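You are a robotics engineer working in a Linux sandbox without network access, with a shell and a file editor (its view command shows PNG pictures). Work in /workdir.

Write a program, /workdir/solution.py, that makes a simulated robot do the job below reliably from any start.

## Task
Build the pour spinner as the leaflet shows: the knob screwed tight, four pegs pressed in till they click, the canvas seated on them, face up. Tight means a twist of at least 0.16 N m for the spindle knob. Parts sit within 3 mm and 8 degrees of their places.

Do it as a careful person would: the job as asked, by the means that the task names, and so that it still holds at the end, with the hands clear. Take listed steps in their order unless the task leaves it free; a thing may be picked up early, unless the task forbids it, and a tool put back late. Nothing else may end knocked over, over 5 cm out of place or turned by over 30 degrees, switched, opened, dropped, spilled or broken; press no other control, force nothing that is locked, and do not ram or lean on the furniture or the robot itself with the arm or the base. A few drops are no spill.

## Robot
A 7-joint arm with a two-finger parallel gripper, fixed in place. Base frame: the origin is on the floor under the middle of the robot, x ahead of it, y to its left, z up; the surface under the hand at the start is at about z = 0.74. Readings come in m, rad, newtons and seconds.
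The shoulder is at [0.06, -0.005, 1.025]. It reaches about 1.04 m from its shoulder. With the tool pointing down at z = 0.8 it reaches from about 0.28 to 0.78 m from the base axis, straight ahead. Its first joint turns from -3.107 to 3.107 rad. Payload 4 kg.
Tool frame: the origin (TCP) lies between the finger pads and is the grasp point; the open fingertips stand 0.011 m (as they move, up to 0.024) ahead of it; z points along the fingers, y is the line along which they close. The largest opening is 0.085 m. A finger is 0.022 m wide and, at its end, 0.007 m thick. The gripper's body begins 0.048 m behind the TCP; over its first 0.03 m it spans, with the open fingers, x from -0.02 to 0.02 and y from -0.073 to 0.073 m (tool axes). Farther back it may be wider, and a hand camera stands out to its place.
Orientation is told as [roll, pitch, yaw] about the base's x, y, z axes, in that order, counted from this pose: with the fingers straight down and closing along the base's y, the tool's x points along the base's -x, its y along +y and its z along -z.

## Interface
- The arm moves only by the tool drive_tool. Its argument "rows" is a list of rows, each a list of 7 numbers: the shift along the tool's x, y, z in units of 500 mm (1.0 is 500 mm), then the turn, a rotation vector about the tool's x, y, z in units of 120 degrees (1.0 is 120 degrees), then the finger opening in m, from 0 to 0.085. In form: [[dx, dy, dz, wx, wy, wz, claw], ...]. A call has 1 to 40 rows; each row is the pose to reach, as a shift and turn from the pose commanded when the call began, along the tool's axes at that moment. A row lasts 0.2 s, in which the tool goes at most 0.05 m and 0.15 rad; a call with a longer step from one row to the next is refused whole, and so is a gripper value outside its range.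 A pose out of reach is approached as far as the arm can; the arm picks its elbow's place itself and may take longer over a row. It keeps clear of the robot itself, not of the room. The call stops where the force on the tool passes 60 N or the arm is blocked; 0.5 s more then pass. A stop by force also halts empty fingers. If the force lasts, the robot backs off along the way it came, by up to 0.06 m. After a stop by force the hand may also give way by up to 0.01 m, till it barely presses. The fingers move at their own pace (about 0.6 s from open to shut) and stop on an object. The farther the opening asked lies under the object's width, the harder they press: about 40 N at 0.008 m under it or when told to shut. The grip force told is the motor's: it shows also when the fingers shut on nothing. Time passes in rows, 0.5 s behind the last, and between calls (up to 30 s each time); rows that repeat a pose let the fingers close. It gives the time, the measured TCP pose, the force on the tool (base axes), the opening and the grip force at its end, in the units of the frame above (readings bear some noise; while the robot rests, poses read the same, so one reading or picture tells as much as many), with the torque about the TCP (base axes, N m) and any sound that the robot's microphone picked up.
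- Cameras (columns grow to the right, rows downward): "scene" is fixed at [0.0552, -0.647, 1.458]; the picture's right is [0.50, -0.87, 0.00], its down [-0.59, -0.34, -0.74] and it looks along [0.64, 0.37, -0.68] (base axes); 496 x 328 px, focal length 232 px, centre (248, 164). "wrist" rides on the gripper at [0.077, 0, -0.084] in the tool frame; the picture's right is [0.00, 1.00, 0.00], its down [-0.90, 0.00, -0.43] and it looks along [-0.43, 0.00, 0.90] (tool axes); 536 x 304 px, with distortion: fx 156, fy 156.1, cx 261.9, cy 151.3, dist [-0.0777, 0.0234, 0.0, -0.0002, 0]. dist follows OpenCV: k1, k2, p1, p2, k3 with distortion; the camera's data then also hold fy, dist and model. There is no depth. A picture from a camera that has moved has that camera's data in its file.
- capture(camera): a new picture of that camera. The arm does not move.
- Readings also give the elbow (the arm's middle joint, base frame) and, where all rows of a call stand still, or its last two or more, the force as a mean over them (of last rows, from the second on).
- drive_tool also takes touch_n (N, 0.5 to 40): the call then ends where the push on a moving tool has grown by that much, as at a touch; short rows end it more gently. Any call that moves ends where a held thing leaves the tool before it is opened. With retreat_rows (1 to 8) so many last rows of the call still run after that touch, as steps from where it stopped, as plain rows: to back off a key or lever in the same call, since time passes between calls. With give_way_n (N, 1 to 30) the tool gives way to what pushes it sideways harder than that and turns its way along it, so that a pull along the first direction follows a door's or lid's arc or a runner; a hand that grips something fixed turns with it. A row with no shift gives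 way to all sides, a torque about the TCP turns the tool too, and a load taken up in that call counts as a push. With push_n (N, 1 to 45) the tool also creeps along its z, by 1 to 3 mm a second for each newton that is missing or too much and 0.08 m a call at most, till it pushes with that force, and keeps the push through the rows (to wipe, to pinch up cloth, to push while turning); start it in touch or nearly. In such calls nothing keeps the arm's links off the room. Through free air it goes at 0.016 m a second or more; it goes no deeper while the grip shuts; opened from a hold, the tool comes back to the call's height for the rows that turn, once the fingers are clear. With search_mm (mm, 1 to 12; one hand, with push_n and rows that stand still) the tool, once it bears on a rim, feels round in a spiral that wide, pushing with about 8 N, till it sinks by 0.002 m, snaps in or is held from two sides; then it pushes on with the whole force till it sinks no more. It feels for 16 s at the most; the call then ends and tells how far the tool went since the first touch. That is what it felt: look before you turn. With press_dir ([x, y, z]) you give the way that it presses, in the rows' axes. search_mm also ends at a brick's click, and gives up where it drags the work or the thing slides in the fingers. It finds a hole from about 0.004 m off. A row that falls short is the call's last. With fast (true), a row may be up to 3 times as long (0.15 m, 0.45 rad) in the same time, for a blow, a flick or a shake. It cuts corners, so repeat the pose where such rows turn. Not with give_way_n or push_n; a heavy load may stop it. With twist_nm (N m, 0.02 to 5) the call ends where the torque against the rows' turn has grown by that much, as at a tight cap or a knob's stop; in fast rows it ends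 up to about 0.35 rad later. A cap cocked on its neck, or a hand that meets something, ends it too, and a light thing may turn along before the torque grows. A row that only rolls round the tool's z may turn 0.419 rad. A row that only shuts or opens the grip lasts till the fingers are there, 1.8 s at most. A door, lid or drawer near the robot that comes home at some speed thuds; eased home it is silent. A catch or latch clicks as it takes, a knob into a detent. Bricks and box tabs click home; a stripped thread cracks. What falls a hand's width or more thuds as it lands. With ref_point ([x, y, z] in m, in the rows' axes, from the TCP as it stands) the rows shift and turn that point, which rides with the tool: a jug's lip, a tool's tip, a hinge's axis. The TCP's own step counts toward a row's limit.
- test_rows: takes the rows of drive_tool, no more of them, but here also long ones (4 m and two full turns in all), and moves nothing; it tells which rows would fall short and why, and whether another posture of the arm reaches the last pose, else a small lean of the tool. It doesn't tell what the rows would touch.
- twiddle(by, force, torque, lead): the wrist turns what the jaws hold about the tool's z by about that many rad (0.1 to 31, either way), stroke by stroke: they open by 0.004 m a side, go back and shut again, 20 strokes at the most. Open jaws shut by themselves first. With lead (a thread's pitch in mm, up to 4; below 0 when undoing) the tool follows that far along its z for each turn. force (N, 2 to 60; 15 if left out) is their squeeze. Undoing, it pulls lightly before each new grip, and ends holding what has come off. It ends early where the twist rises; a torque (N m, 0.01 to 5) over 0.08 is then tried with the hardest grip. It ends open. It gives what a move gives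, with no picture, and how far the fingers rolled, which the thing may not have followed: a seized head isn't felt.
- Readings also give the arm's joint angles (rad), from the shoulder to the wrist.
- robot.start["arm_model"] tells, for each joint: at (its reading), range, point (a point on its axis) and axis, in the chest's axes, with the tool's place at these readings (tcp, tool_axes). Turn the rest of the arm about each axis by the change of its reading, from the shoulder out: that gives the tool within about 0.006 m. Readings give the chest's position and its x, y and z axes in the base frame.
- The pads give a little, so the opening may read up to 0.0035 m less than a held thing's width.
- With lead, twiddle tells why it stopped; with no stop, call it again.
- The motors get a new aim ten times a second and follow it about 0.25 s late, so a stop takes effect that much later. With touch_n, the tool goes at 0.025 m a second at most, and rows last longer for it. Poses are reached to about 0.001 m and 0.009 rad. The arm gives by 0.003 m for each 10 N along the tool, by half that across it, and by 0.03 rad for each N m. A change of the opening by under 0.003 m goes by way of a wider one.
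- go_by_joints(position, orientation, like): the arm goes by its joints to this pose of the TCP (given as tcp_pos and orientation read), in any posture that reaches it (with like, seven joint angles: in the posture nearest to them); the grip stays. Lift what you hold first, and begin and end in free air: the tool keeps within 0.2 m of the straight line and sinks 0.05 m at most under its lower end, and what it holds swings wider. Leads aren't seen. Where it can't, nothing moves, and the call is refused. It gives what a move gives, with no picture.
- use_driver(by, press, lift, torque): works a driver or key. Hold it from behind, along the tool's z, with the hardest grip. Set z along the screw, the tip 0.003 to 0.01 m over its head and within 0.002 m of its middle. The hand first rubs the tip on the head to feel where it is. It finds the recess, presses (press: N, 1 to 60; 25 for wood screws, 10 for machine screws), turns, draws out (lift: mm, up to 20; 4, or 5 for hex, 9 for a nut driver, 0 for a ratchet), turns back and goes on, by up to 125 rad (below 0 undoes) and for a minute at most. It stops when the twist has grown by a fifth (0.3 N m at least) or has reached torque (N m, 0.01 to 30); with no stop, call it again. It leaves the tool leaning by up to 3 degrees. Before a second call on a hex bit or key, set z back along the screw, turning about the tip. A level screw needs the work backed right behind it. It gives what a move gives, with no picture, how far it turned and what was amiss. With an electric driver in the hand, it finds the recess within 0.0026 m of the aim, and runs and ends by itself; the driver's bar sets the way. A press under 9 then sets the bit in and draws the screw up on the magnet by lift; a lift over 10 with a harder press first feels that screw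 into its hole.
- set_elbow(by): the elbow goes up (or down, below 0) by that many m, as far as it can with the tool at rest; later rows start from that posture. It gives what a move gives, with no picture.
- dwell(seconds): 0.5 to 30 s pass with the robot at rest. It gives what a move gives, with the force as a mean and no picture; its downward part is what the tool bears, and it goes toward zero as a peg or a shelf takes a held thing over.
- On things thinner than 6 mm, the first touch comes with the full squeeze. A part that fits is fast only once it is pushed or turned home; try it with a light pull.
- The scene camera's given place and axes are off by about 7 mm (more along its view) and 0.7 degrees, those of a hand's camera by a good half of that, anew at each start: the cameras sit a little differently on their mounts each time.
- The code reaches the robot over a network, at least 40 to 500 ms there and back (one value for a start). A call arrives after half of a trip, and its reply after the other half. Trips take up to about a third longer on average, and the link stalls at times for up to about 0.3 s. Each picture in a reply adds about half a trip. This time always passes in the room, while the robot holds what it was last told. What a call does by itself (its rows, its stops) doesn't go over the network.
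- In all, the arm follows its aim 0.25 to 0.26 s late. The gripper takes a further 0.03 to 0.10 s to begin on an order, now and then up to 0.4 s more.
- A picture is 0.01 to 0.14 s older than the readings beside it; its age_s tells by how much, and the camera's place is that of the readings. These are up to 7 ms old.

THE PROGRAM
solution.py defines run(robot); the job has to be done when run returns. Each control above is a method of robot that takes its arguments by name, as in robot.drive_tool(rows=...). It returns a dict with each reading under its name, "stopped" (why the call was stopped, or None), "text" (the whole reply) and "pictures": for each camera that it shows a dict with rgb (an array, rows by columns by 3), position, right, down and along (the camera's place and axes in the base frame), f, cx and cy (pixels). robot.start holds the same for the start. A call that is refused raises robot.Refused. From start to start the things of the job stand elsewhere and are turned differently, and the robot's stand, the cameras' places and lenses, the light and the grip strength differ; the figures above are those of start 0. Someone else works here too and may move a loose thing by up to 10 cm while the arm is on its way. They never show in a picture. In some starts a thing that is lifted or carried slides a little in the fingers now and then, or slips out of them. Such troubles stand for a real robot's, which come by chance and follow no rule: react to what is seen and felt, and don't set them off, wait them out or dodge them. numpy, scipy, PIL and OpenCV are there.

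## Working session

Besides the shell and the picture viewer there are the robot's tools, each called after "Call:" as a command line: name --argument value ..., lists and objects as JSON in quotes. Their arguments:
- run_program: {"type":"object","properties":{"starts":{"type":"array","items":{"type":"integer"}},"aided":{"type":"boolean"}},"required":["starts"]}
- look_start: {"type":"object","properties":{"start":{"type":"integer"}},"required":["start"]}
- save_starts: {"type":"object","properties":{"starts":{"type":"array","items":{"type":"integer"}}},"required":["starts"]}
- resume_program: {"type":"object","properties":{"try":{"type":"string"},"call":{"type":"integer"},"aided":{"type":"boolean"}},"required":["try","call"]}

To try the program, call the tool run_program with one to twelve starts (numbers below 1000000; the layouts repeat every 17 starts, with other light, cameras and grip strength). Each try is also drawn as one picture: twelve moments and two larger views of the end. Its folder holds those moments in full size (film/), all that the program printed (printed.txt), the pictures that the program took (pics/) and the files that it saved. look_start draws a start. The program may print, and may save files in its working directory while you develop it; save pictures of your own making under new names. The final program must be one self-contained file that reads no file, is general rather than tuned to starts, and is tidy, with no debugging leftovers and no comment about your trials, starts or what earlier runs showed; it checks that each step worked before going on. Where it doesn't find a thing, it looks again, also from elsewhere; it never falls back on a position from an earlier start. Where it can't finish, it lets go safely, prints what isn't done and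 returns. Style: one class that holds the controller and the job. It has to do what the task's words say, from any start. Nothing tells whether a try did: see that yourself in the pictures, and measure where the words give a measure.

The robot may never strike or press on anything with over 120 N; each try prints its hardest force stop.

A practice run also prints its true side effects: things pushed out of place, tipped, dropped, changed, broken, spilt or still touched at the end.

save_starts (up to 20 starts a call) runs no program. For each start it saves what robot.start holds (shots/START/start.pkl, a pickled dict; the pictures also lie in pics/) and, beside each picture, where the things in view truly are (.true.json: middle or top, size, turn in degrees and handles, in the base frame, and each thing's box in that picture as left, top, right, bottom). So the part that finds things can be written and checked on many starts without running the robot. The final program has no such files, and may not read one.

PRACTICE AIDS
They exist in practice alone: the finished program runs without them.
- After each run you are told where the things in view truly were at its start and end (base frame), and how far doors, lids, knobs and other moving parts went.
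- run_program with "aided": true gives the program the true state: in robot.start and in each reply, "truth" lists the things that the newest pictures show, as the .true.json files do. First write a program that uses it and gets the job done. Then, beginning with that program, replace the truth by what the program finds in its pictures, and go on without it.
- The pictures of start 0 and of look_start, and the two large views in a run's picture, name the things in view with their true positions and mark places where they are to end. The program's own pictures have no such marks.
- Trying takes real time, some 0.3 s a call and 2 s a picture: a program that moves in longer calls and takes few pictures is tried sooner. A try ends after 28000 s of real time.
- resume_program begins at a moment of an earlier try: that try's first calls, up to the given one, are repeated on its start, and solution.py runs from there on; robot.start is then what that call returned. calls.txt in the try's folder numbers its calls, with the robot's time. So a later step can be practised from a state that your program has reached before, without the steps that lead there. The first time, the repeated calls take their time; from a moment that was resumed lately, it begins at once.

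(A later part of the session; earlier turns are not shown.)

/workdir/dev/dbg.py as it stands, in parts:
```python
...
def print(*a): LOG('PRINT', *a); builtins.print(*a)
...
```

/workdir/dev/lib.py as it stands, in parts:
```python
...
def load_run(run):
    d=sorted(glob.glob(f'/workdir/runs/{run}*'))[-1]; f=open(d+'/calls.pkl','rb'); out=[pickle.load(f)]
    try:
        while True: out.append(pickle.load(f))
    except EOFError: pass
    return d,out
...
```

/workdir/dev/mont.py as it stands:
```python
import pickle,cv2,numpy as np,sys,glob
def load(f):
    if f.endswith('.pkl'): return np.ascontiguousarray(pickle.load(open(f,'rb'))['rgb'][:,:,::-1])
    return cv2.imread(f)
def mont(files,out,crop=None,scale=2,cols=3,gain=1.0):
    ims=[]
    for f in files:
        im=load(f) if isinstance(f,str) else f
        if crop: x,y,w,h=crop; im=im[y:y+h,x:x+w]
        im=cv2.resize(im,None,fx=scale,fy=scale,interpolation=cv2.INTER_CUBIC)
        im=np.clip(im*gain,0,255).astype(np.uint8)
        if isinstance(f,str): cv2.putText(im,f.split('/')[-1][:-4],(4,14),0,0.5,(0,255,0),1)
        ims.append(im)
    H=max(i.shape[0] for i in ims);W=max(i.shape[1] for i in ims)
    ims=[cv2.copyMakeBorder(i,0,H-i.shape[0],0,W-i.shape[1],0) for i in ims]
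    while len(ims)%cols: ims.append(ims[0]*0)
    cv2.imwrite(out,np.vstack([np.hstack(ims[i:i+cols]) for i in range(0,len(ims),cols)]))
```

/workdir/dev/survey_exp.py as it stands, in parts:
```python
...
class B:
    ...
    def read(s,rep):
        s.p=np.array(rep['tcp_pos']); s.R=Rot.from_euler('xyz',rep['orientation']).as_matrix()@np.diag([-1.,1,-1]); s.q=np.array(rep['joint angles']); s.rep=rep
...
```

```bash
cd /workdir && cat > /tmp/t.py <<'EOF'
exec(open('/workdir/dev/lib.py').read())
d,c=load_run('017_start120')
for i in range(493,min(len(c),560)):
    k,kw,r=c[i]
    if k!='capture' and (len(kw.get('rows',[0,0,0,0]))>3): print(i,k[:5],len(kw.get('rows',())),r['tcp_pos'],r['orientation'],r['joint angles'],(r['stopped'] or '')[:50],[k[:20] for k in r if 'reach' in k])
print([r[2]['text'][-400:] for r in c[1:] if any('reach' in k for k in r[2])][0])
EOF
python /tmp/t.py; dev/L 120 | tail -22 | cut -c1-170
```

```text
494 drive 4 [0.594, -0.3547, 0.9106] [0.001, 0.003, 2.558] [-0.532, 0.909, 0.148, 0.867, -0.119, 1.37, 0.065]  []
496 drive 11 [0.5883, -0.682, 0.8539] [0.005, 0.744, 2.234] [-0.866, 1.082, 0.12, 0.953, -0.229, 0.37, 0.152]  []
498 drive 11 [0.5722, -0.6386, 0.8173] [1.108, 0.414, -2.573] [-0.925, 1.107, 0.033, 1.496, 0.237, -0.623, 0.949]  []
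507 drive 16 [0.6213, -0.257, 0.8797] [1.567, 0.002, 3.121] [0.267, 1.295, 0.332, 1.314, -1.908, -1.405, 2.176]  []
515 drive 16 [0.5933, -0.3516, 0.9626] [-0.002, 0.0, 2.557] [-0.754, 0.935, -0.546, 0.738, -2.71, -1.545, 2.955]  []
521 drive 7 [0.5955, -0.3583, 0.9409] [-0.002, 0.0, 2.941] [-0.881, 1.347, -1.911, 0.744, -1.477, -1.963, 3.056]  ['out of reach, approa']
523 go_by 0 [0.5933, -0.3709, 1.0107] [0.002, -0.002, -2.916] [-0.764, 1.019, -0.841, 0.469, -2.431, -1.785, -2.503]  []
526 drive 20 [0.608, -0.3499, 0.9397] [0.0, 0.0, -0.235] [-0.848, 1.124, -1.171, 0.703, -2.154, -1.674, -0.028]  []
527 drive 16 [0.6168, -0.3359, 0.941] [0.0, -0.004, 1.766] [-0.834, 1.176, -1.351, 0.693, -1.991, -1.74, 1.916]  []
529 drive 20 [0.5725, -0.2491, 0.9508] [0.133, -0.037, -2.868] [-0.88, 1.328, -1.908, 1.227, -1.559, -2.014, 3.061]  ['out of reach, approa']
531 go_by 0 [0.52, -0.1503, 1.0112] [-0.178, -0.236, -0.923] [-0.675, 0.564, -0.901, 1.475, -2.407, -1.405, -1.265]  []
534 drive 20 [0.5446, -0.1842, 0.9504] [0.17, 0.133, 1.717] [-0.794, 1.016, -1.347, 1.253, -2.079, -1.752, 1.323]  []
535 drive 20 [0.5597, -0.2053, 0.9502] [0.0, -0.246, -2.932] [-0.745, 1.23, -1.634, 0.99, -1.847, -2.053, 3.058]  ['out of reach, approa']
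537 go_by 0 [0.5702, -0.2198, 1.0104] [-0.284, -0.105, -1.924] [-0.436, 0.911, -0.307, 0.616, -2.82, -1.929, -1.662]  []
540 drive 11 [0.4184, -0.0139, 0.9603] [-0.002, -0.031, -3.014] [-0.267, 0.257, -0.283, 1.871, -3.06, -1.056, -3.065]  ['out of reach, approa']
542 go_by 0 [0.4002, 0.0103, 1.0096] [-0.002, 0.0, -3.14] [2.327, -1.152, 0.983, 1.878, -2.189, -1.937, 1.833]  []
545 drive 7 [0.6016, 0.0092, 0.9689] [0.002, 0.543, 3.14] [2.321, -1.213, 1.241, 1.932, -1.52, -1.529, 1.962]  []
547 drive 7 [0.5993, -0.2175, 0.9723] [0.0, 0.501, -3.138] [1.927, -1.354, 1.143, 1.703, -1.592, -1.527, 2.599]  []
549 drive 7 [0.399, -0.249, 0.9595] [-0.003, 0.005, 2.641] [1.691, -1.131, 1.288, 1.752, -2.059, -1.738, 2.232]  []
551 drive 10 [0.5396, -0.3901, 0.9495] [0.01, -0.253, 1.536] [2.086, -1.243, 1.616, 0.593, -2.04, -1.918, 1.908]  []
553 drive 9 [0.3982, -0.4905, 0.9621] [-0.005, 0.004, 2.543] [1.679, -1.187, 1.497, 1.047, -1.878, -1.815, 2.906]  []
555 drive 7 [0.46, -0.4904, 0.9697] [-0.061, 0.143, 2.74] [1.794, -1.375, 1.065, 0.986, -1.51, -1.951, 3.063]  ['out of reach, approa']
557 go_by 0 [0.58, -0.49, 1.0106] [-0.002, 0.452, 3.141] [-1.0, 0.845, -0.26, 0.803, -0.154, 1.213, 0.887]  []
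0.1
joint angles: [-0.881, 1.347, -1.911, 0.744, -1.477, -1.963, 3.056]
elbow: [0.3116, -0.324, 1.1252]
out of reach, approached as far as the arm can: row 5 (row 5: joint 7 at its end (1 is at the shoulder); short by 0.004 m and 0.157 rad)
joints allow a turn about the tool's z of: [6.109, 0.0]
chest position: [-0.0001, -0.0, 1.0248]
chest axes: [[1.0, 0.0, 0.0], [0.0, 1.0, 0.0], [0.0, 0.0, 1.0]]
  spot canvas [] [4s]
PRINT the canvas is nowhere to be seen; trying again
== lay_canvas canvas #593
  spindle sup 0.41/888 [ 0.6203 -0.37  ] tray true [0.621, -0.37, 0.785] err [-0.7 -0.   0. ] tilt 0.0/0 
  rotor False sup 0.09/732 yaw -91.6 blue arm true [0.62, -0.37, 0.802] err [-0.   0.3  0. ] tilt 0.2/0 yawerr 0.4 
== search canvas #595
  spot canvas [] 
  spot canvas [] 
  spot canvas [] 
  spot canvas [] [3s]
PRINT the canvas is nowhere to be seen; trying again
== lay_canvas canvas #623
  spindle sup 0.40/889 [ 0.6202 -0.3699] tray true [0.621, -0.37, 0.785] err [-0.8  0.1  0. ] tilt 0.0/0 
  rotor False sup 0.08/762 yaw -91.6 blue arm true [0.62, -0.37, 0.802] err [-0.2  0.4  0. ] tilt 0.2/0 yawerr 0.4 
== search canvas #625
  spot canvas [] 
  spot canvas [] 
  spot canvas [] 
  spot canvas [] [4s]
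PRINT the canvas is nowhere to be seen; trying again
PRINT the canvas could not be fitted
END ['bearing', 'hub', 'blue arm', 'orange arm', 'collar', 'knob', 'peg 1', 'peg 2', 'peg 3', 'peg 4'] cpu 155.872139072
```

```bash
cd /workdir; ls; wc -l src/*; cat dev/mk; cat dev/dbg.py; cat dev/L; cat dev/res
```

```text
__pycache__
dev
pics
runs
shots
solution.py
src
src_v1
src_v2
start0
v
   93 src/a_geom.py
  153 src/b_shapes.py
  184 src/c_views.py
   65 src/d_calib.py
  170 src/e_find.py
  135 src/f_plan.py
  313 src/g_ctrl.py
  369 src/h_job.py
 1482 total
#!/bin/bash
# mk [clean] : builds solution.py
cd /workdir; cat src/[a-y]_*.py > solution.py; [ "$1" = clean ] || cat dev/dbg.py $1 >> solution.py; python -m py_compile solution.py; wc -l solution.py

# ======== debugging wrapper (development only) ========
import pickle, builtins, time, traceback, functools
np.set_printoptions(precision=4, suppress=True, linewidth=220)
_log = open('log.txt', 'w')
def LOG(*a): builtins.print(*a, file=_log, flush=True)
def print(*a): LOG('PRINT', *a); builtins.print(*a)
_N = {'ball bearing':'bearing','hub disc':'hub','brass collar':'collar','blue spinner arm':'blue arm','orange spinner arm':'orange arm','spindle knob':'knob','canvas peg':'peg','square canvas':'canvas','peg rack':'rack','canvas rest':'rest','spinner base':'tray'}
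class Rec:
    def __init__(s, r): s.r = r; s.start = r.start; s.Refused = r.Refused; s.n = 0; s.canvas = False; s.pics = 0; s.truth = r.start.get('truth'); s.f = open('calls.pkl', 'wb'); pickle.dump(r.start, s.f)
    def __getattr__(s, k):
        def f(**kw):
            s.n += 1
            try: rep = getattr(s.r, k)(**kw)
            except s.Refused as e: LOG('REFUSED', k, e); raise
            pickle.dump((k, kw, rep), s.f); s.f.flush()
            if k == 'capture': s.truth = rep.get('truth'); s.pics += 1
            else:
                odd = {a: b for a, b in rep.items() if not a.startswith('stopped') and a not in ('mean force','tcp_pos','orientation','ft_force','moment','grip_width','gripper_force','stops so far','time_s','text','pictures','truth','joint angles','elbow','chest position','chest axes',"joints allow a turn about the tool's z of")}
                LOG(f'    #{s.n}', k[:5], len(kw.get('rows', ())), {a: b for a, b in kw.items() if a != 'rows'} or '', rep.get('tcp_pos'), 'F', rep.get('ft_force'), rep.get('moment') if 'touch_n' in kw or s.canvas else '', 'w', rep.get('grip_width'), 't', rep.get('time_s'), (rep.get('stopped') or '')[:70], odd or '')
            return rep
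        return f
def true_of(b, name, pose):
    kind = 'peg' if name.startswith('peg') else name
    h = SHAPES[kind].points[:, 2].max() if kind != 'tray' else 0.09
    c = carry(pose, h / 2 * UP)
    L = [t for t in b.robot.truth or [] if _N.get(t['name']) == kind]
    if not L: return f'{name} at {c.round(4)} tilt {np.degrees(tilt_of(pose)):.1f}'
    t = min(L, key=lambda t: length(np.array(t['centre']) - c)); e = (c - np.array(t['centre']) - 0.0005 * UP) * 1000
    y = f" yawerr {np.degrees(wrap(bearing_of(pose[:3,0])-np.radians(t['yaw']),np.pi/2)):.1f}" if kind.endswith('arm') or kind == 'canvas' else ''
    return f"{name} true {t['centre']} err {e.round(1)} tilt {np.degrees(tilt_of(pose)):.1f}/{t['tilt']}{y}"
_fit = fit; _last = [None]
def fit(*a, **k): r = _fit(*a, **k); _last[0] = r; return r
def sup(): return f'sup {_last[0].support:.2f}/{_last[0].seen:.0f}'
def hook(name, after=None, before=None):
    if not hasattr(SpinnerBuilder, name): return
    f = getattr(SpinnerBuilder, name)
    def g(s, *a, **k):
        if before: LOG(before(s, *a))
        t0 = time.process_time(); r = f(s, *a, **k); dt = time.process_time() - t0
        if after: LOG(after(s, r, *a), f'[{dt:.0f}s]' if dt > 3 else '')
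        return r
    setattr(SpinnerBuilder, name, g)
def _look(s, r):
    pickle.dump(dict(things={k: v.pose for k, v in s.things.items()}, held=s.held and (s.held.name, s.held.pose), truth=s.robot.truth, grey=s.grey, mount=s.mount, tool=s.tool, width=s.width, call=s.robot.n, done=list(s.done)), open(f'v{s.robot.pics:03d}.pkl', 'wb'))
    return f'  look v{s.robot.pics} #{s.robot.n}' + (' ' + true_of(s, 'canvas', s.tool @ s.held.pose) if s.held and s.held.name == 'canvas' else '')
hook('look', _look)
hook('survey', lambda s, r: 'SURVEY mount ' + str((s.mount[:3, 3] * 1000).round(1)) + '\n' + '\n'.join(f'  {k} {t.pose[:3,3].round(3)} {getattr(t,"score",0):.2f}' for k, t in s.things.items()))
hook('confirm', lambda s, r, n, v: f'  confirm {r} {sup()} ' + true_of(s, n, s.things[n].pose))
hook('check_in_hand', lambda s, r, v: f'  in hand {sup()} {(s.held.pose[:3,3]*1000).round(1)} ' + true_of(s, s.held.name, s.tool @ s.held.pose), lambda s, v: f'  prior         {(s.held.pose[:3,3]*1000).round(1)} ' + true_of(s, s.held.name, s.tool @ s.held.pose))
hook('find_spindle', lambda s, r, v: f'  spindle {sup()} {r[:2]} ' + true_of(s, 'tray', s.things['tray'].pose))
hook('find_rotor', lambda s, r, v: f'  rotor {r} {sup()} yaw {np.degrees(bearing_of(s.things["blue arm"].pose[:3,0])):.1f} ' + true_of(s, 'blue arm', s.things['blue arm'].pose))
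hook('height_on_spindle', lambda s, r, n, v: f'  height {r and round(r*1000,1)} ' + true_of(s, n, s.things[n].pose))
hook('choose_grip', lambda s, r, n, *a: f'  grip {n} direct {r[1]} cost {r[0].cost:.2f} lean {np.degrees(tilt_of(-r[0].tool)):.0f} open {r[0].opening:.3f} posture {np.round(posture(s.shoulder,r[0].tool),2)}')
hook('spot', lambda s, r, n, *a: f'  spot {n} {[(t.pose[:3,3].round(3),round(t.score,2),round(tilt_of(t.pose),1)) for t in r]}')
hook('touch', lambda s, r, *a: f'  touch {r}' + (f' z {(s.tool@s.held.pose)[2,3]-TABLE:.4f}' if s.held else ''))
hook('canvas_seated', lambda s, r, seat: f'  seated {r} {sup()} off {((s.things["canvas"].pose-seat)[:3,3]*1000).round(1)} ' + true_of(s, 'canvas', s.things['canvas'].pose))
for _n in ('stack', 'press_peg', 'search', 'put_down', 'by_joints', 'lay_canvas'): hook(_n, None, lambda s, *a, n=_n: f'== {n} {a[0] if a and isinstance(a[0],str) else ""} #{s.robot.n}')
_lc = SpinnerBuilder.lay_canvas
def lay_canvas(s, n): s.robot.canvas = True; return _lc(s, n)
SpinnerBuilder.lay_canvas = lay_canvas
def run(robot):
    b = SpinnerBuilder(Rec(robot))
    try: b.build()
    except Exception: LOG(traceback.format_exc()); raise
    LOG('END', b.done, 'cpu', time.process_time())
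#!/bin/bash
# L start [all] : newest log of that start
cd /workdir; d=$(ls -d runs/*_start$1 | tail -1); if [ -n "$2" ]; then cat $d/log.txt; else grep -v -e '^    #' -e '  look' $d/log.txt; fi | cut -c1-200
#!/usr/bin/env python
"""res RUN V [code-file] : builds solution.py that goes on from the state at that look"""
import sys,pickle,subprocess,numpy as np,glob
run,v=sys.argv[1],int(sys.argv[2])
d=pickle.load(open(glob.glob(f'/workdir/runs/{run}*/v{v:03d}.pkl')[0],'rb'))
L=lambda a: np.round(a,6).tolist()
st=dict(things={k:L(p) for k,p in d['things'].items()},held=d['held'] and (d['held'][0],L(d['held'][1])),grey=L(d['grey']),mount=L(d['mount']),done=d['done'],width=d['width'],tool=L(d['tool']))
code=open(sys.argv[3]).read() if len(sys.argv)>3 else 'def go(b): b.assemble()\n'
open('/tmp/tail.py','w').write(f'''
ST={st!r}
def thing_of(k,p):
    p=np.array(p); u,_,vt=np.linalg.svd(p[:3,:3]); p[:3,:3]=u@vt
    kind=k.split()[0] if k.startswith(('peg','bottle')) else k
    t=Record(body=slab(0.33,0.44,0.15) if k=='leaflet' else SHAPES[kind],pose=p,floor=TABLE+0.04*(k=='canvas'))
    if kind in LOOKS: t.look=LOOKS['lying peg' if kind=='peg' and tilt_of(p)>1 else kind]
    return t
{code}
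def run(robot):
    r=Rec(robot); r.start=dict(robot.start); r.start.setdefault('arm_model',dict(point=[[0.06,-0.005,0],[0,0,0]]))
    b=SpinnerBuilder(r); b.shoulder=np.array([0.06,-0.005,1.025])
    b.things={{k:thing_of(k,p) for k,p in ST['things'].items()}}; b.mount=np.array(ST['mount']); b.grey=np.array(ST['grey']); b.done=list(ST['done']); b.claw=ST['width']
    if ST['held']: b.held=Record(name=ST['held'][0],thing=thing_of(ST['held'][0],np.eye(4)),pose=np.array(ST['held'][1]),width=ST['width']); b.claw=0.0
    try: go(b)
    except Exception: LOG(traceback.format_exc()); raise
    LOG('END',b.done)
''')
subprocess.run(['/workdir/dev/mk','/tmp/tail.py']); print('call',d['call'])
```

```bash
cd /workdir; cat src/a_geom.py src/b_shapes.py src/c_views.py
```

```text
"""Builds the pour spinner: bearing, hub, both arms, collar, knob, four pegs and the canvas."""
from itertools import product
from types import SimpleNamespace as Record

import cv2
import numpy as np
from scipy.optimize import least_squares
from scipy.spatial.transform import Rotation

UP = np.array([0.0, 0.0, 1.0])
TABLE = 0.7405
OPEN = 0.085


# ---------------------------------------------------------------- geometry

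def unit(v):
    return v / np.maximum(np.linalg.norm(v, axis=-1, keepdims=True), 1e-12)


def length(v):
    return float(np.linalg.norm(v))


def wrap(angle, period=2 * np.pi):
    return (angle + period / 2) % period - period / 2


def heading(angle):
    return np.array([np.cos(angle), np.sin(angle), 0.0])


def bearing_of(v):
    return float(np.arctan2(v[1], v[0]))


def turn(rotvec):
    return cv2.Rodrigues(np.asarray(rotvec, float))[0]


def rotvec_of(matrix):
    return Rotation.from_matrix(matrix[:3, :3]).as_rotvec()


def frame(position=(0, 0, 0), axes=np.eye(3)):
    pose = np.eye(4)
    pose[:3, :3], pose[:3, 3] = axes, position
    return pose


def upright(position, yaw=0.0):
    return frame(position, turn(yaw * UP))


def inverse(pose):
    return frame(-pose[:3, :3].T @ pose[:3, 3], pose[:3, :3].T)


def carry(pose, points):
    return np.asarray(points) @ pose[:3, :3].T + pose[:3, 3]


def shifted(pose, by):
    return frame(pose[:3, 3] + by, pose[:3, :3])


def turned(pose, rotvec, about=None):
    """The pose turned about a point (its own origin unless given)."""
    about = pose[:3, 3] if about is None else about
    spin = turn(rotvec)
    return frame(about + spin @ (pose[:3, 3] - about), spin @ pose[:3, :3])


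def swing(a, b):
    """The shortest rotation vector that takes direction a to direction b."""
    axis = np.cross(a, b)
    return unit(axis) * np.arctan2(length(axis), a @ b)


def tilt_of(pose):
    return float(np.arccos(np.clip(pose[2, 2], -1, 1)))


def hand(twist, lean=0.0, toward=0.0):
    """Tool axes: fingers down, camera on the side `twist`, then the tips leant `toward` a bearing."""
    down = np.array([heading(twist), heading(twist - np.pi / 2), -UP]).T
    return turn(lean * heading(toward - np.pi / 2)) @ down


def tip_ahead(width):
    """How far the fingertips stand ahead of the TCP at this opening."""
    return np.sqrt(0.0571 ** 2 - (width / 2 - 0.0049) ** 2) - 0.0325


# ---------------------------------------------------------------- shapes
# A shape is a set of turned walls (z0, z1, r0, r1, bore) and blocks (low corner, high corner)
# with the edges that a camera sees on it. Its origin is the middle of its underside.

def shape(walls=(), blocks=(), rings=(), lines=(), pitch=0.002):
    points, tangents = [], []
    for radius, z, *middle in rings:
        angles = np.linspace(0, 2 * np.pi, max(16, int(2 * np.pi * radius / pitch)), endpoint=False)
        spokes = np.c_[np.cos(angles), np.sin(angles), 0 * angles]
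        points.append(radius * spokes + [*(middle or (0, 0)), z])
        tangents.append(np.cross(UP, spokes))
    for a, b in np.array(lines, float):
        count = max(2, int(length(b - a) / pitch))
        points.append(a + np.outer((np.arange(count) + 0.5) / count, b - a))
        tangents.append(np.tile(unit(b - a), (count, 1)))
    size = max([np.abs(np.vstack(points)).max()] + [wall[1] for wall in walls])
    return Record(walls=walls, blocks=np.array(blocks, float), pitch=pitch, size=size,
                  points=np.vstack(points), tangents=np.vstack(tangents))


def corners(low, high):
    return np.array([[x, y, z] for x in (low[0], high[0]) for y in (low[1], high[1])
                     for z in (low[2], high[2])])


def block_lines(low, high):
    ends = corners(low, high)
    return [(ends[i], ends[i | bit]) for i in range(8) for bit in (1, 2, 4) if not i & bit]


def slab(x, y, z, rings=(), pitch=0.004):
    block = (-x / 2, -y / 2, 0), (x / 2, y / 2, z)
    return shape(blocks=[block], lines=block_lines(*block), rings=rings, pitch=pitch)


def puck(radius, height, marks=()):
    return shape(walls=[(0, height, radius, radius, 0)], pitch=0.0015,
                 rings=[(radius, 0), (radius, height)] + [(mark, height) for mark in marks])


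def spinner_arm(notch_up):
    half, side, height, notch = 0.088, 0.011, 0.014, 0.0114
    rings = [(0.00415, height, way * PEG_RADIUS, 0) for way in (-1, 1)]
    if not notch_up:
        return slab(2 * half, 2 * side, height, rings + [(0.0053, height)], 0.003)
    ends = [((-half, -side, 0), (-notch, side, height)), ((notch, -side, 0), (half, side, height))]
    middle = (-half, -side, 0), (half, side, height / 2)
    return shape(blocks=ends + [middle], lines=block_lines(*ends[0]) + block_lines(*ends[1]),
                 rings=rings + [(0.0053, height / 2)], pitch=0.003)


def crossed_arms():
    half, side, height = 0.088, 0.011, 0.014
    bars = [((-half, -side, 0), (half, side, height)), ((-side, -half, 0), (side, half, height))]
    return shape(blocks=bars, lines=block_lines(*bars[0]) + block_lines(*bars[1]), pitch=0.002,
                 rings=[(0.00415, height, *(PEG_RADIUS * heading(k * np.pi / 2))[:2]) for k in range(4)])


def peg_rack():
    bar, foot = ((-0.1, -0.016, 0), (0.1, 0.016, 0.016)), ((-0.1, -0.022, 0), (0.1, 0.022, 0.005))
    return shape(blocks=[bar, foot], lines=block_lines(*bar), pitch=0.004,
                 rings=[(0.004, 0.016, x, 0) for x in (-0.075, -0.025, 0.025, 0.075)])


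PEG_RADIUS, FLANGE = 0.0725, 0.045
TRAY_RADIUS, TRAY_FLOOR, TRAY_RIM = 0.13, 0.011, 0.032
LEAFLET_LEAN = 0.56
SHAPES = {
    "bearing": puck(0.017, 0.011, (0.014, 0.0093, 0.005)),
    "hub": puck(0.025, 0.014, (0.005,)),
    "blue arm": spinner_arm(True),
    "orange arm": spinner_arm(False),
    "rotor": crossed_arms(),
    "collar": puck(0.0125, 0.010, (0.005,)),
    "knob": shape(walls=[(0, 0.005, 0.009, 0.009, 0), (0.005, 0.0135, 0.016, 0.016, 0),
                         (0.0135, 0.0175, 0.012, 0.012, 0)],
                  rings=[(0.016, 0.005), (0.016, 0.0135), (0.012, 0.0175)], pitch=0.0015),
    "peg": shape(walls=[(0, 0.009, 0.0038, 0.0038, 0), (0.009, 0.036, 0.008, 0.008, 0),
                        (0.036, 0.045, 0.008, 0.012, 0), (0.045, 0.055, 0.0048, 0.0036, 0)],
                 rings=[(0.0038, 0), (0.008, 0.009), (0.012, 0.045), (0.0048, 0.045), (0.0032, 0.055)],
                 pitch=0.0015),
    "canvas": slab(0.15, 0.15, 0.016),
    "rack": peg_rack(),
    "rest": slab(0.17, 0.06, 0.04),
    "leaflet": slab(0.313, 0.42, 0.004, pitch=0.008),
    "bottle": shape(walls=[(0, 0.12, 0.025, 0.025, 0), (0.12, 0.16, 0.02, 0.008, 0)],
                    rings=[(0.025, 0)], pitch=0.005),
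    "tray": shape(walls=[(0, TRAY_RIM, TRAY_RADIUS, TRAY_RADIUS, 0.1265),
                         (0, TRAY_FLOOR, TRAY_RADIUS, TRAY_RADIUS, 0),
                         (0, 0.018, 0.0215, 0.0215, 0), (0.018, 0.029, 0.0215, 0.011, 0),
                         (0.029, 0.09, 0.005, 0.0045, 0)],
                  rings=[(TRAY_RADIUS, TRAY_RIM), (0.1265, TRAY_RIM), (0.0215, 0.018)], pitch=0.004),
}


def distance_to(body, points):
    """Signed distance from points (in the shape's frame) to the shape."""
    nearest = np.full(points.shape[:-1], np.inf)
    radius, z = np.hypot(points[..., 0], points[..., 1]), points[..., 2]
    for z0, z1, r0, r1, bore in body.walls:
        across = radius - np.interp(z, (z0, z1), (r0, r1))
        across = np.maximum(across, bore - radius) if bore else across
        along = np.maximum(z0 - z, z - z1)
        outside = np.hypot(np.maximum(across, 0), np.maximum(along, 0))
        nearest = np.minimum(nearest, outside + np.minimum(np.maximum(across, along), 0))
    for low, high in body.blocks:
        over = np.maximum(low - points, points - high)
        outside = np.linalg.norm(np.maximum(over, 0), axis=-1)
        nearest = np.minimum(nearest, outside + np.minimum(over.max(-1), 0))
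    return nearest


def middle_of(thing):
    return carry(thing.pose, thing.body.points[:, 2].max() / 2 * UP)


def outline(body, pose, eye, others=()):
    """Edge points and their directions (base frame) that are in sight from `eye`."""
    local_eye = carry(inverse(pose), eye)
    points, tangents = [body.points], [body.tangents]
    away, side = np.hypot(*local_eye[:2]), bearing_of(local_eye)
    for z0, z1, r0, r1, _ in body.walls:
        grazing = (r0 + (local_eye[2] - z0) * (r1 - r0) / (z1 - z0)) / max(away, 1e-6)
        if abs(grazing) < 0.95:
            count = max(1, int((z1 - z0) / body.pitch))
            for way in (-1, 1):
                spoke = heading(side + way * np.arccos(grazing))
                a, b = r0 * spoke + z0 * UP, r1 * spoke + z1 * UP
                points.append(a + np.outer((np.arange(count) + 0.5) / count, b - a))
                tangents.append(np.tile(unit(b - a), (count, 1)))
    points, tangents = carry(pose, np.vstack(points)), np.vstack(tangents) @ pose[:3, :3].T
    sight = points[:, None] + unit(eye - points)[:, None] * np.geomspace(0.001, 0.09, 18)[:, None]
    seen = distance_to(body, carry(inverse(pose), sight)).min(1) > -0.0002
    for other, place in others:
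        seen &= distance_to(other, carry(inverse(place), sight)).min(1) > -0.0002
    return points[seen], tangents[seen]


def hand_pieces(width):
    """Convex pieces of the fingers (tool frame), each given by its corners."""
    tip, gap, pieces = tip_ahead(width), width / 2, []
    for way in (-1, 1):
        pad = corners((-0.011, gap, tip - 0.038), (0.011, gap + 0.0075, tip))
        neck = corners((-0.008, gap + 0.004, tip - 0.038), (0.008, gap + 0.014, tip - 0.02))
        heel = corners((-0.0135, gap + 0.004, tip - 0.064), (0.0135, gap + 0.029, tip - 0.046))
        link = corners((-0.02, gap + 0.001, tip - 0.052), (0.02, gap + 0.014, tip - 0.041))
        root = corners((-0.02, 0.006, -0.085), (0.02, 0.02, -0.075))
        knuckle = corners((-0.0135, 0.045, -0.095), (0.0135, 0.071, -0.078))
        pieces += [piece * (1, way, 1) for piece in
                   (pad, np.r_[neck, heel], np.r_[link, root], np.r_[heel, knuckle])]
    return pieces


# ---------------------------------------------------------------- pictures

def make_view(picture, tool=None, width=OPEN):
    """A picture with its camera; `tool` is the tool's pose if the camera rides on it."""
    u, _, vt = np.linalg.svd(np.array([picture[k] for k in ("right", "down", "along")]).T)
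    rgb = picture["rgb"].astype(np.float32)
    view = Record(rgb=rgb, tool=tool, width=width, told=frame(picture["position"], u @ vt),
                  focal=np.array([picture["f"], picture.get("fy", picture["f"])]),
                  centre=np.array([picture["cx"], picture["cy"]]),
                  dist=np.array(picture.get("dist", np.zeros(5)), float))
    return mounted(view, np.eye(4))


def mounted(view, mount):
    """Puts the camera where the mount's correction says, and masks the fingers."""
    view.camera = view.told @ mount
    view.eye = view.camera[:3, 3]
    rows, columns = view.rgb.shape[:2]
    clear = np.zeros((rows, columns), np.uint8)
    clear[2:-2, 2:-2] = 1
    if view.tool is not None:
        clear[int(0.87 * rows):] = 0
        for piece in hand_pieces(view.width):
            pixels = np.clip(project(view, carry(view.tool, piece)), -2000, 2000)
            cv2.fillConvexPoly(clear, cv2.convexHull(np.round(pixels).astype(np.int32)), 0)
    view.clear = cv2.erode(clear, np.ones((3, 3), np.uint8)).astype(np.float32)
    return view


def project(view, points, camera=None):
    camera = view.camera if camera is None else camera
    local = (points - camera[:3, 3]) @ camera[:3, :3]
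    flat = np.clip(local[..., :2] / np.maximum(local[..., 2:], 1e-3), -6, 6)
    x, y = flat[..., 0], flat[..., 1]
    k1, k2, p1, p2, k3 = view.dist
    r2 = x * x + y * y
    gain = 1 + r2 * (k1 + r2 * (k2 + r2 * k3))
    bent = np.stack([x * gain + 2 * p1 * x * y + p2 * (r2 + 2 * x * x),
                     y * gain + 2 * p2 * x * y + p1 * (r2 + 2 * y * y)], -1)
    return bent * view.focal + view.centre


def sample(image, pixels, method=cv2.INTER_LINEAR, border=cv2.BORDER_CONSTANT):
    grid = np.clip(pixels, -9, 9999).astype(np.float32)
    if grid.ndim == 2:
        return cv2.remap(image, grid[None], None, method, borderMode=border)[0]
    return cv2.remap(image, grid, None, method, borderMode=border)


def sight_lines(view, body, pose, others=()):
    """The shape's visible edge points with their pixels and edge normals in a picture."""
    points, tangents = outline(body, pose, view.eye, others)
    pixels = project(view, points)
    run = project(view, points + 0.0002 * tangents) - pixels
    keep = sample(view.clear, pixels) > 0.99 if len(points) else np.zeros(0, bool)
    share = np.minimum(np.linalg.norm(run, axis=1) / 0.0002 * body.pitch, 2.0)
    normals = unit(run)[:, ::-1] * (1, -1)
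    return points[keep], pixels[keep], normals[keep], share[keep]


def edge_profiles(view, pixels, normals, reach):
    """Contrast along each normal, less the contrast across it, at quarter-pixel steps."""
    steps = np.arange(-reach - 0.5, reach + 0.51, 0.25)
    line = pixels[:, None] + steps[:, None] * normals[:, None]
    along = 0.75 * normals[:, None, ::-1] * (1, -1)
    left, right = (sample(view.rgb, line + way * along, cv2.INTER_CUBIC, cv2.BORDER_REPLICATE)
                   for way in (-1, 1))
    middle = (left + right) / 2
    step = np.linalg.norm(middle[:, 4:] - middle[:, :-4], axis=2)
    slant = np.linalg.norm(left - right, axis=2)[:, 2:-2] / 1.5
    level = np.linalg.norm(middle, axis=2).mean(1, keepdims=True) + 40
    return steps[2:-2], step / level, slant / level


def find_edges(view, pixels, normals, reach):
    """Offset of the best edge near each pixel, and how much it is to be trusted (0 to 1)."""
    steps, step, slant = edge_profiles(view, pixels, normals, reach)
    inner = step[:, 1:-1]
    peak = (inner >= step[:, :-2]) & (inner > step[:, 2:])
    clean = np.maximum(inner - slant[:, 1:-1], 0) * peak
    best = np.argmax(np.sqrt(clean) * np.exp(-(steps[1:-1] / reach) ** 2), axis=1)
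    rows = np.arange(len(pixels))
    a, b, c = step[rows, best], step[rows, best + 1], step[rows, best + 2]
    offset = steps[best + 1] + 0.125 * np.clip((a - c) / np.minimum(a - 2 * b + c, -1e-9), -1, 1)
    strength = clean[rows, best] ** 2
    return offset, strength / (strength + 0.025 ** 2)


def fit(views, body, pose, slack, others=(), reaches=(4, 3, 2, 1.5, 1.5), about=None, axes=np.eye(3)):
    """Moves a shape onto the edges in the pictures.

    `slack` is how far it may be off: three shifts and three turns along `axes`, 0 where fixed.
    Returns its pose, the share of its outline that lies on edges, and how much outline was seen.
    """
    slack, total = np.asarray(slack, float), np.zeros(6)
    pivot = np.zeros(3) if about is None else about
    support = seen = 0.0
    for reach in reaches:
        middle, rows = carry(pose, pivot), []
        for view in views:
            points, pixels, normals, share = sight_lines(view, body, pose, others)
            if len(points) < 6:
                continue
            offset, trust = find_edges(view, pixels, normals, reach)
            pull = np.stack([((project(view, points + 1e-4 * axis) - pixels) * normals).sum(1) / 1e-4
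                             for axis in axes.T], 1)
            rows.append(np.c_[pull, np.cross((points - middle) @ axes, pull), offset, trust, share])
        if not rows:
            return Record(pose=pose, support=0.0, seen=0.0)
        rows = np.vstack(rows)
        slope, (offset, trust, share) = rows[:, :6] * slack, rows[:, 6:].T
        move = np.zeros(6)
        for scale in (reach, reach / 2, reach / 3):
            weight = share * trust / (1 + ((offset - slope @ move) / scale) ** 2) ** 2 / 2
            move = np.linalg.solve(slope.T @ (slope * weight[:, None]) + np.eye(6),
                                   slope.T @ (weight * offset) - total)
        total += move
        pose = shifted(turned(pose, axes @ (move * slack)[3:], middle), axes @ (move * slack)[:3])
        seen = share.sum()
        support = (share * trust * np.exp(-((offset - slope @ move) / 0.9) ** 2)).sum() / seen
    return Record(pose=pose, support=support, seen=seen)


def level_grid(area, height, cell):
    xs, ys = np.arange(area[0], area[1], cell), np.arange(area[2], area[3], cell)
    return np.stack([*np.meshgrid(xs, ys, indexing="ij"), np.full((len(xs), len(ys)), height)], -1)


def lay_flat(view, grid):
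    """A picture laid on a level grid, and its sharpness there in pixels a cell (0 where hidden)."""
    rows, columns = grid.shape[:2]
    cell = grid[1, 0, 0] - grid[0, 0, 0]
    i, j = np.mgrid[:rows // 4 + 2, :columns // 4 + 2]
    sparse = grid[0, 0] + np.stack([i, j, 0 * i], -1) * 4 * cell
    sharp = view.focal[0] * cell * (view.eye[2] - grid[0, 0, 2]) / ((sparse - view.eye) ** 2).sum(2)
    dense = cv2.warpAffine(np.dstack([project(view, sparse), sharp]).astype(np.float32),
                           np.diag([4.0, 4.0, 1.0])[:2], (columns, rows))
    pixels = dense[..., :2]
    flat = np.maximum(sample(view.rgb, pixels, cv2.INTER_CUBIC, cv2.BORDER_REPLICATE), 0)
    return flat, np.maximum(dense[..., 2], 0) * (sample(view.clear, pixels) > 0.99)


def overhead(views, area, height, cell=0.002):
    """The pictures laid flat on a level: mean edge direction, median colour and cover."""
    grid = level_grid(area, height, cell)
    edges, layers, weights = 0, [], []
    for view in views:
        flat, sharp = lay_flat(view, grid)
        weight = np.minimum(1.5 * cv2.erode(sharp, np.ones((3, 3), np.uint8)), 1) ** 2
        light = cv2.GaussianBlur(np.log(flat + 20), (0, 0), 0.6)
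        gx, gy = (cv2.Scharr(light, -1, *way) / 32 for way in ((0, 1), (1, 0)))
        doubled = [cv2.transform(part, np.ones((1, 3))) for part in (gx * gx - gy * gy, 2 * gx * gy)]
        edges = edges + np.array(doubled) * weight / (cv2.magnitude(*doubled) + 0.05 ** 2)
        layers.append(flat)
        weights.append(weight)
    layers, weights = np.array(layers), np.array(weights)
    cover, order = weights.sum(0), np.argsort(layers[..., 1], axis=0)
    middle = np.argmax(np.cumsum(np.take_along_axis(weights, order, 0), 0) >= cover / 2, axis=0)
    colour = np.take_along_axis(layers, np.take_along_axis(order, middle[None], 0)[..., None], 0)[0]
    return Record(grid=grid, cell=cell, colour=colour, cover=cover, edges=edges / (cover + 0.05))


def match(level, body, height, yaw=0.0):
    """How well the shape's edges at that height fit a level's edges, for every place on it."""
    on_level = (abs(body.points[:, 2] - height) < 0.0021) & (abs(body.tangents[:, 2]) < 0.1)
    points = body.points[on_level] @ turn(yaw * UP).T / level.cell
    doubled = 2 * (np.arctan2(body.tangents[on_level, 1], body.tangents[on_level, 0]) + yaw)
    half = int(np.abs(points[:, :2]).max()) + 2
    kernel = np.zeros((2 * half + 1, 2 * half + 1, 2), np.float32)
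    i, j = np.round(points[:, :2] + half).astype(int).T
    np.add.at(kernel, (i, j), -np.c_[np.cos(doubled), np.sin(doubled)] / len(points))
    return sum(cv2.filter2D(level.edges[k], -1, kernel[..., k], borderType=cv2.BORDER_CONSTANT)
               for k in (0, 1))


def peaks(score, count, apart, floor):
    score, found = score.copy(), []
    while len(found) < count and score.max() > floor:
        i, j = np.unravel_index(score.argmax(), score.shape)
        found.append((i, j))
        score[max(0, i - apart):i + apart + 1, max(0, j - apart):j + apart + 1] = -np.inf
    return found
```

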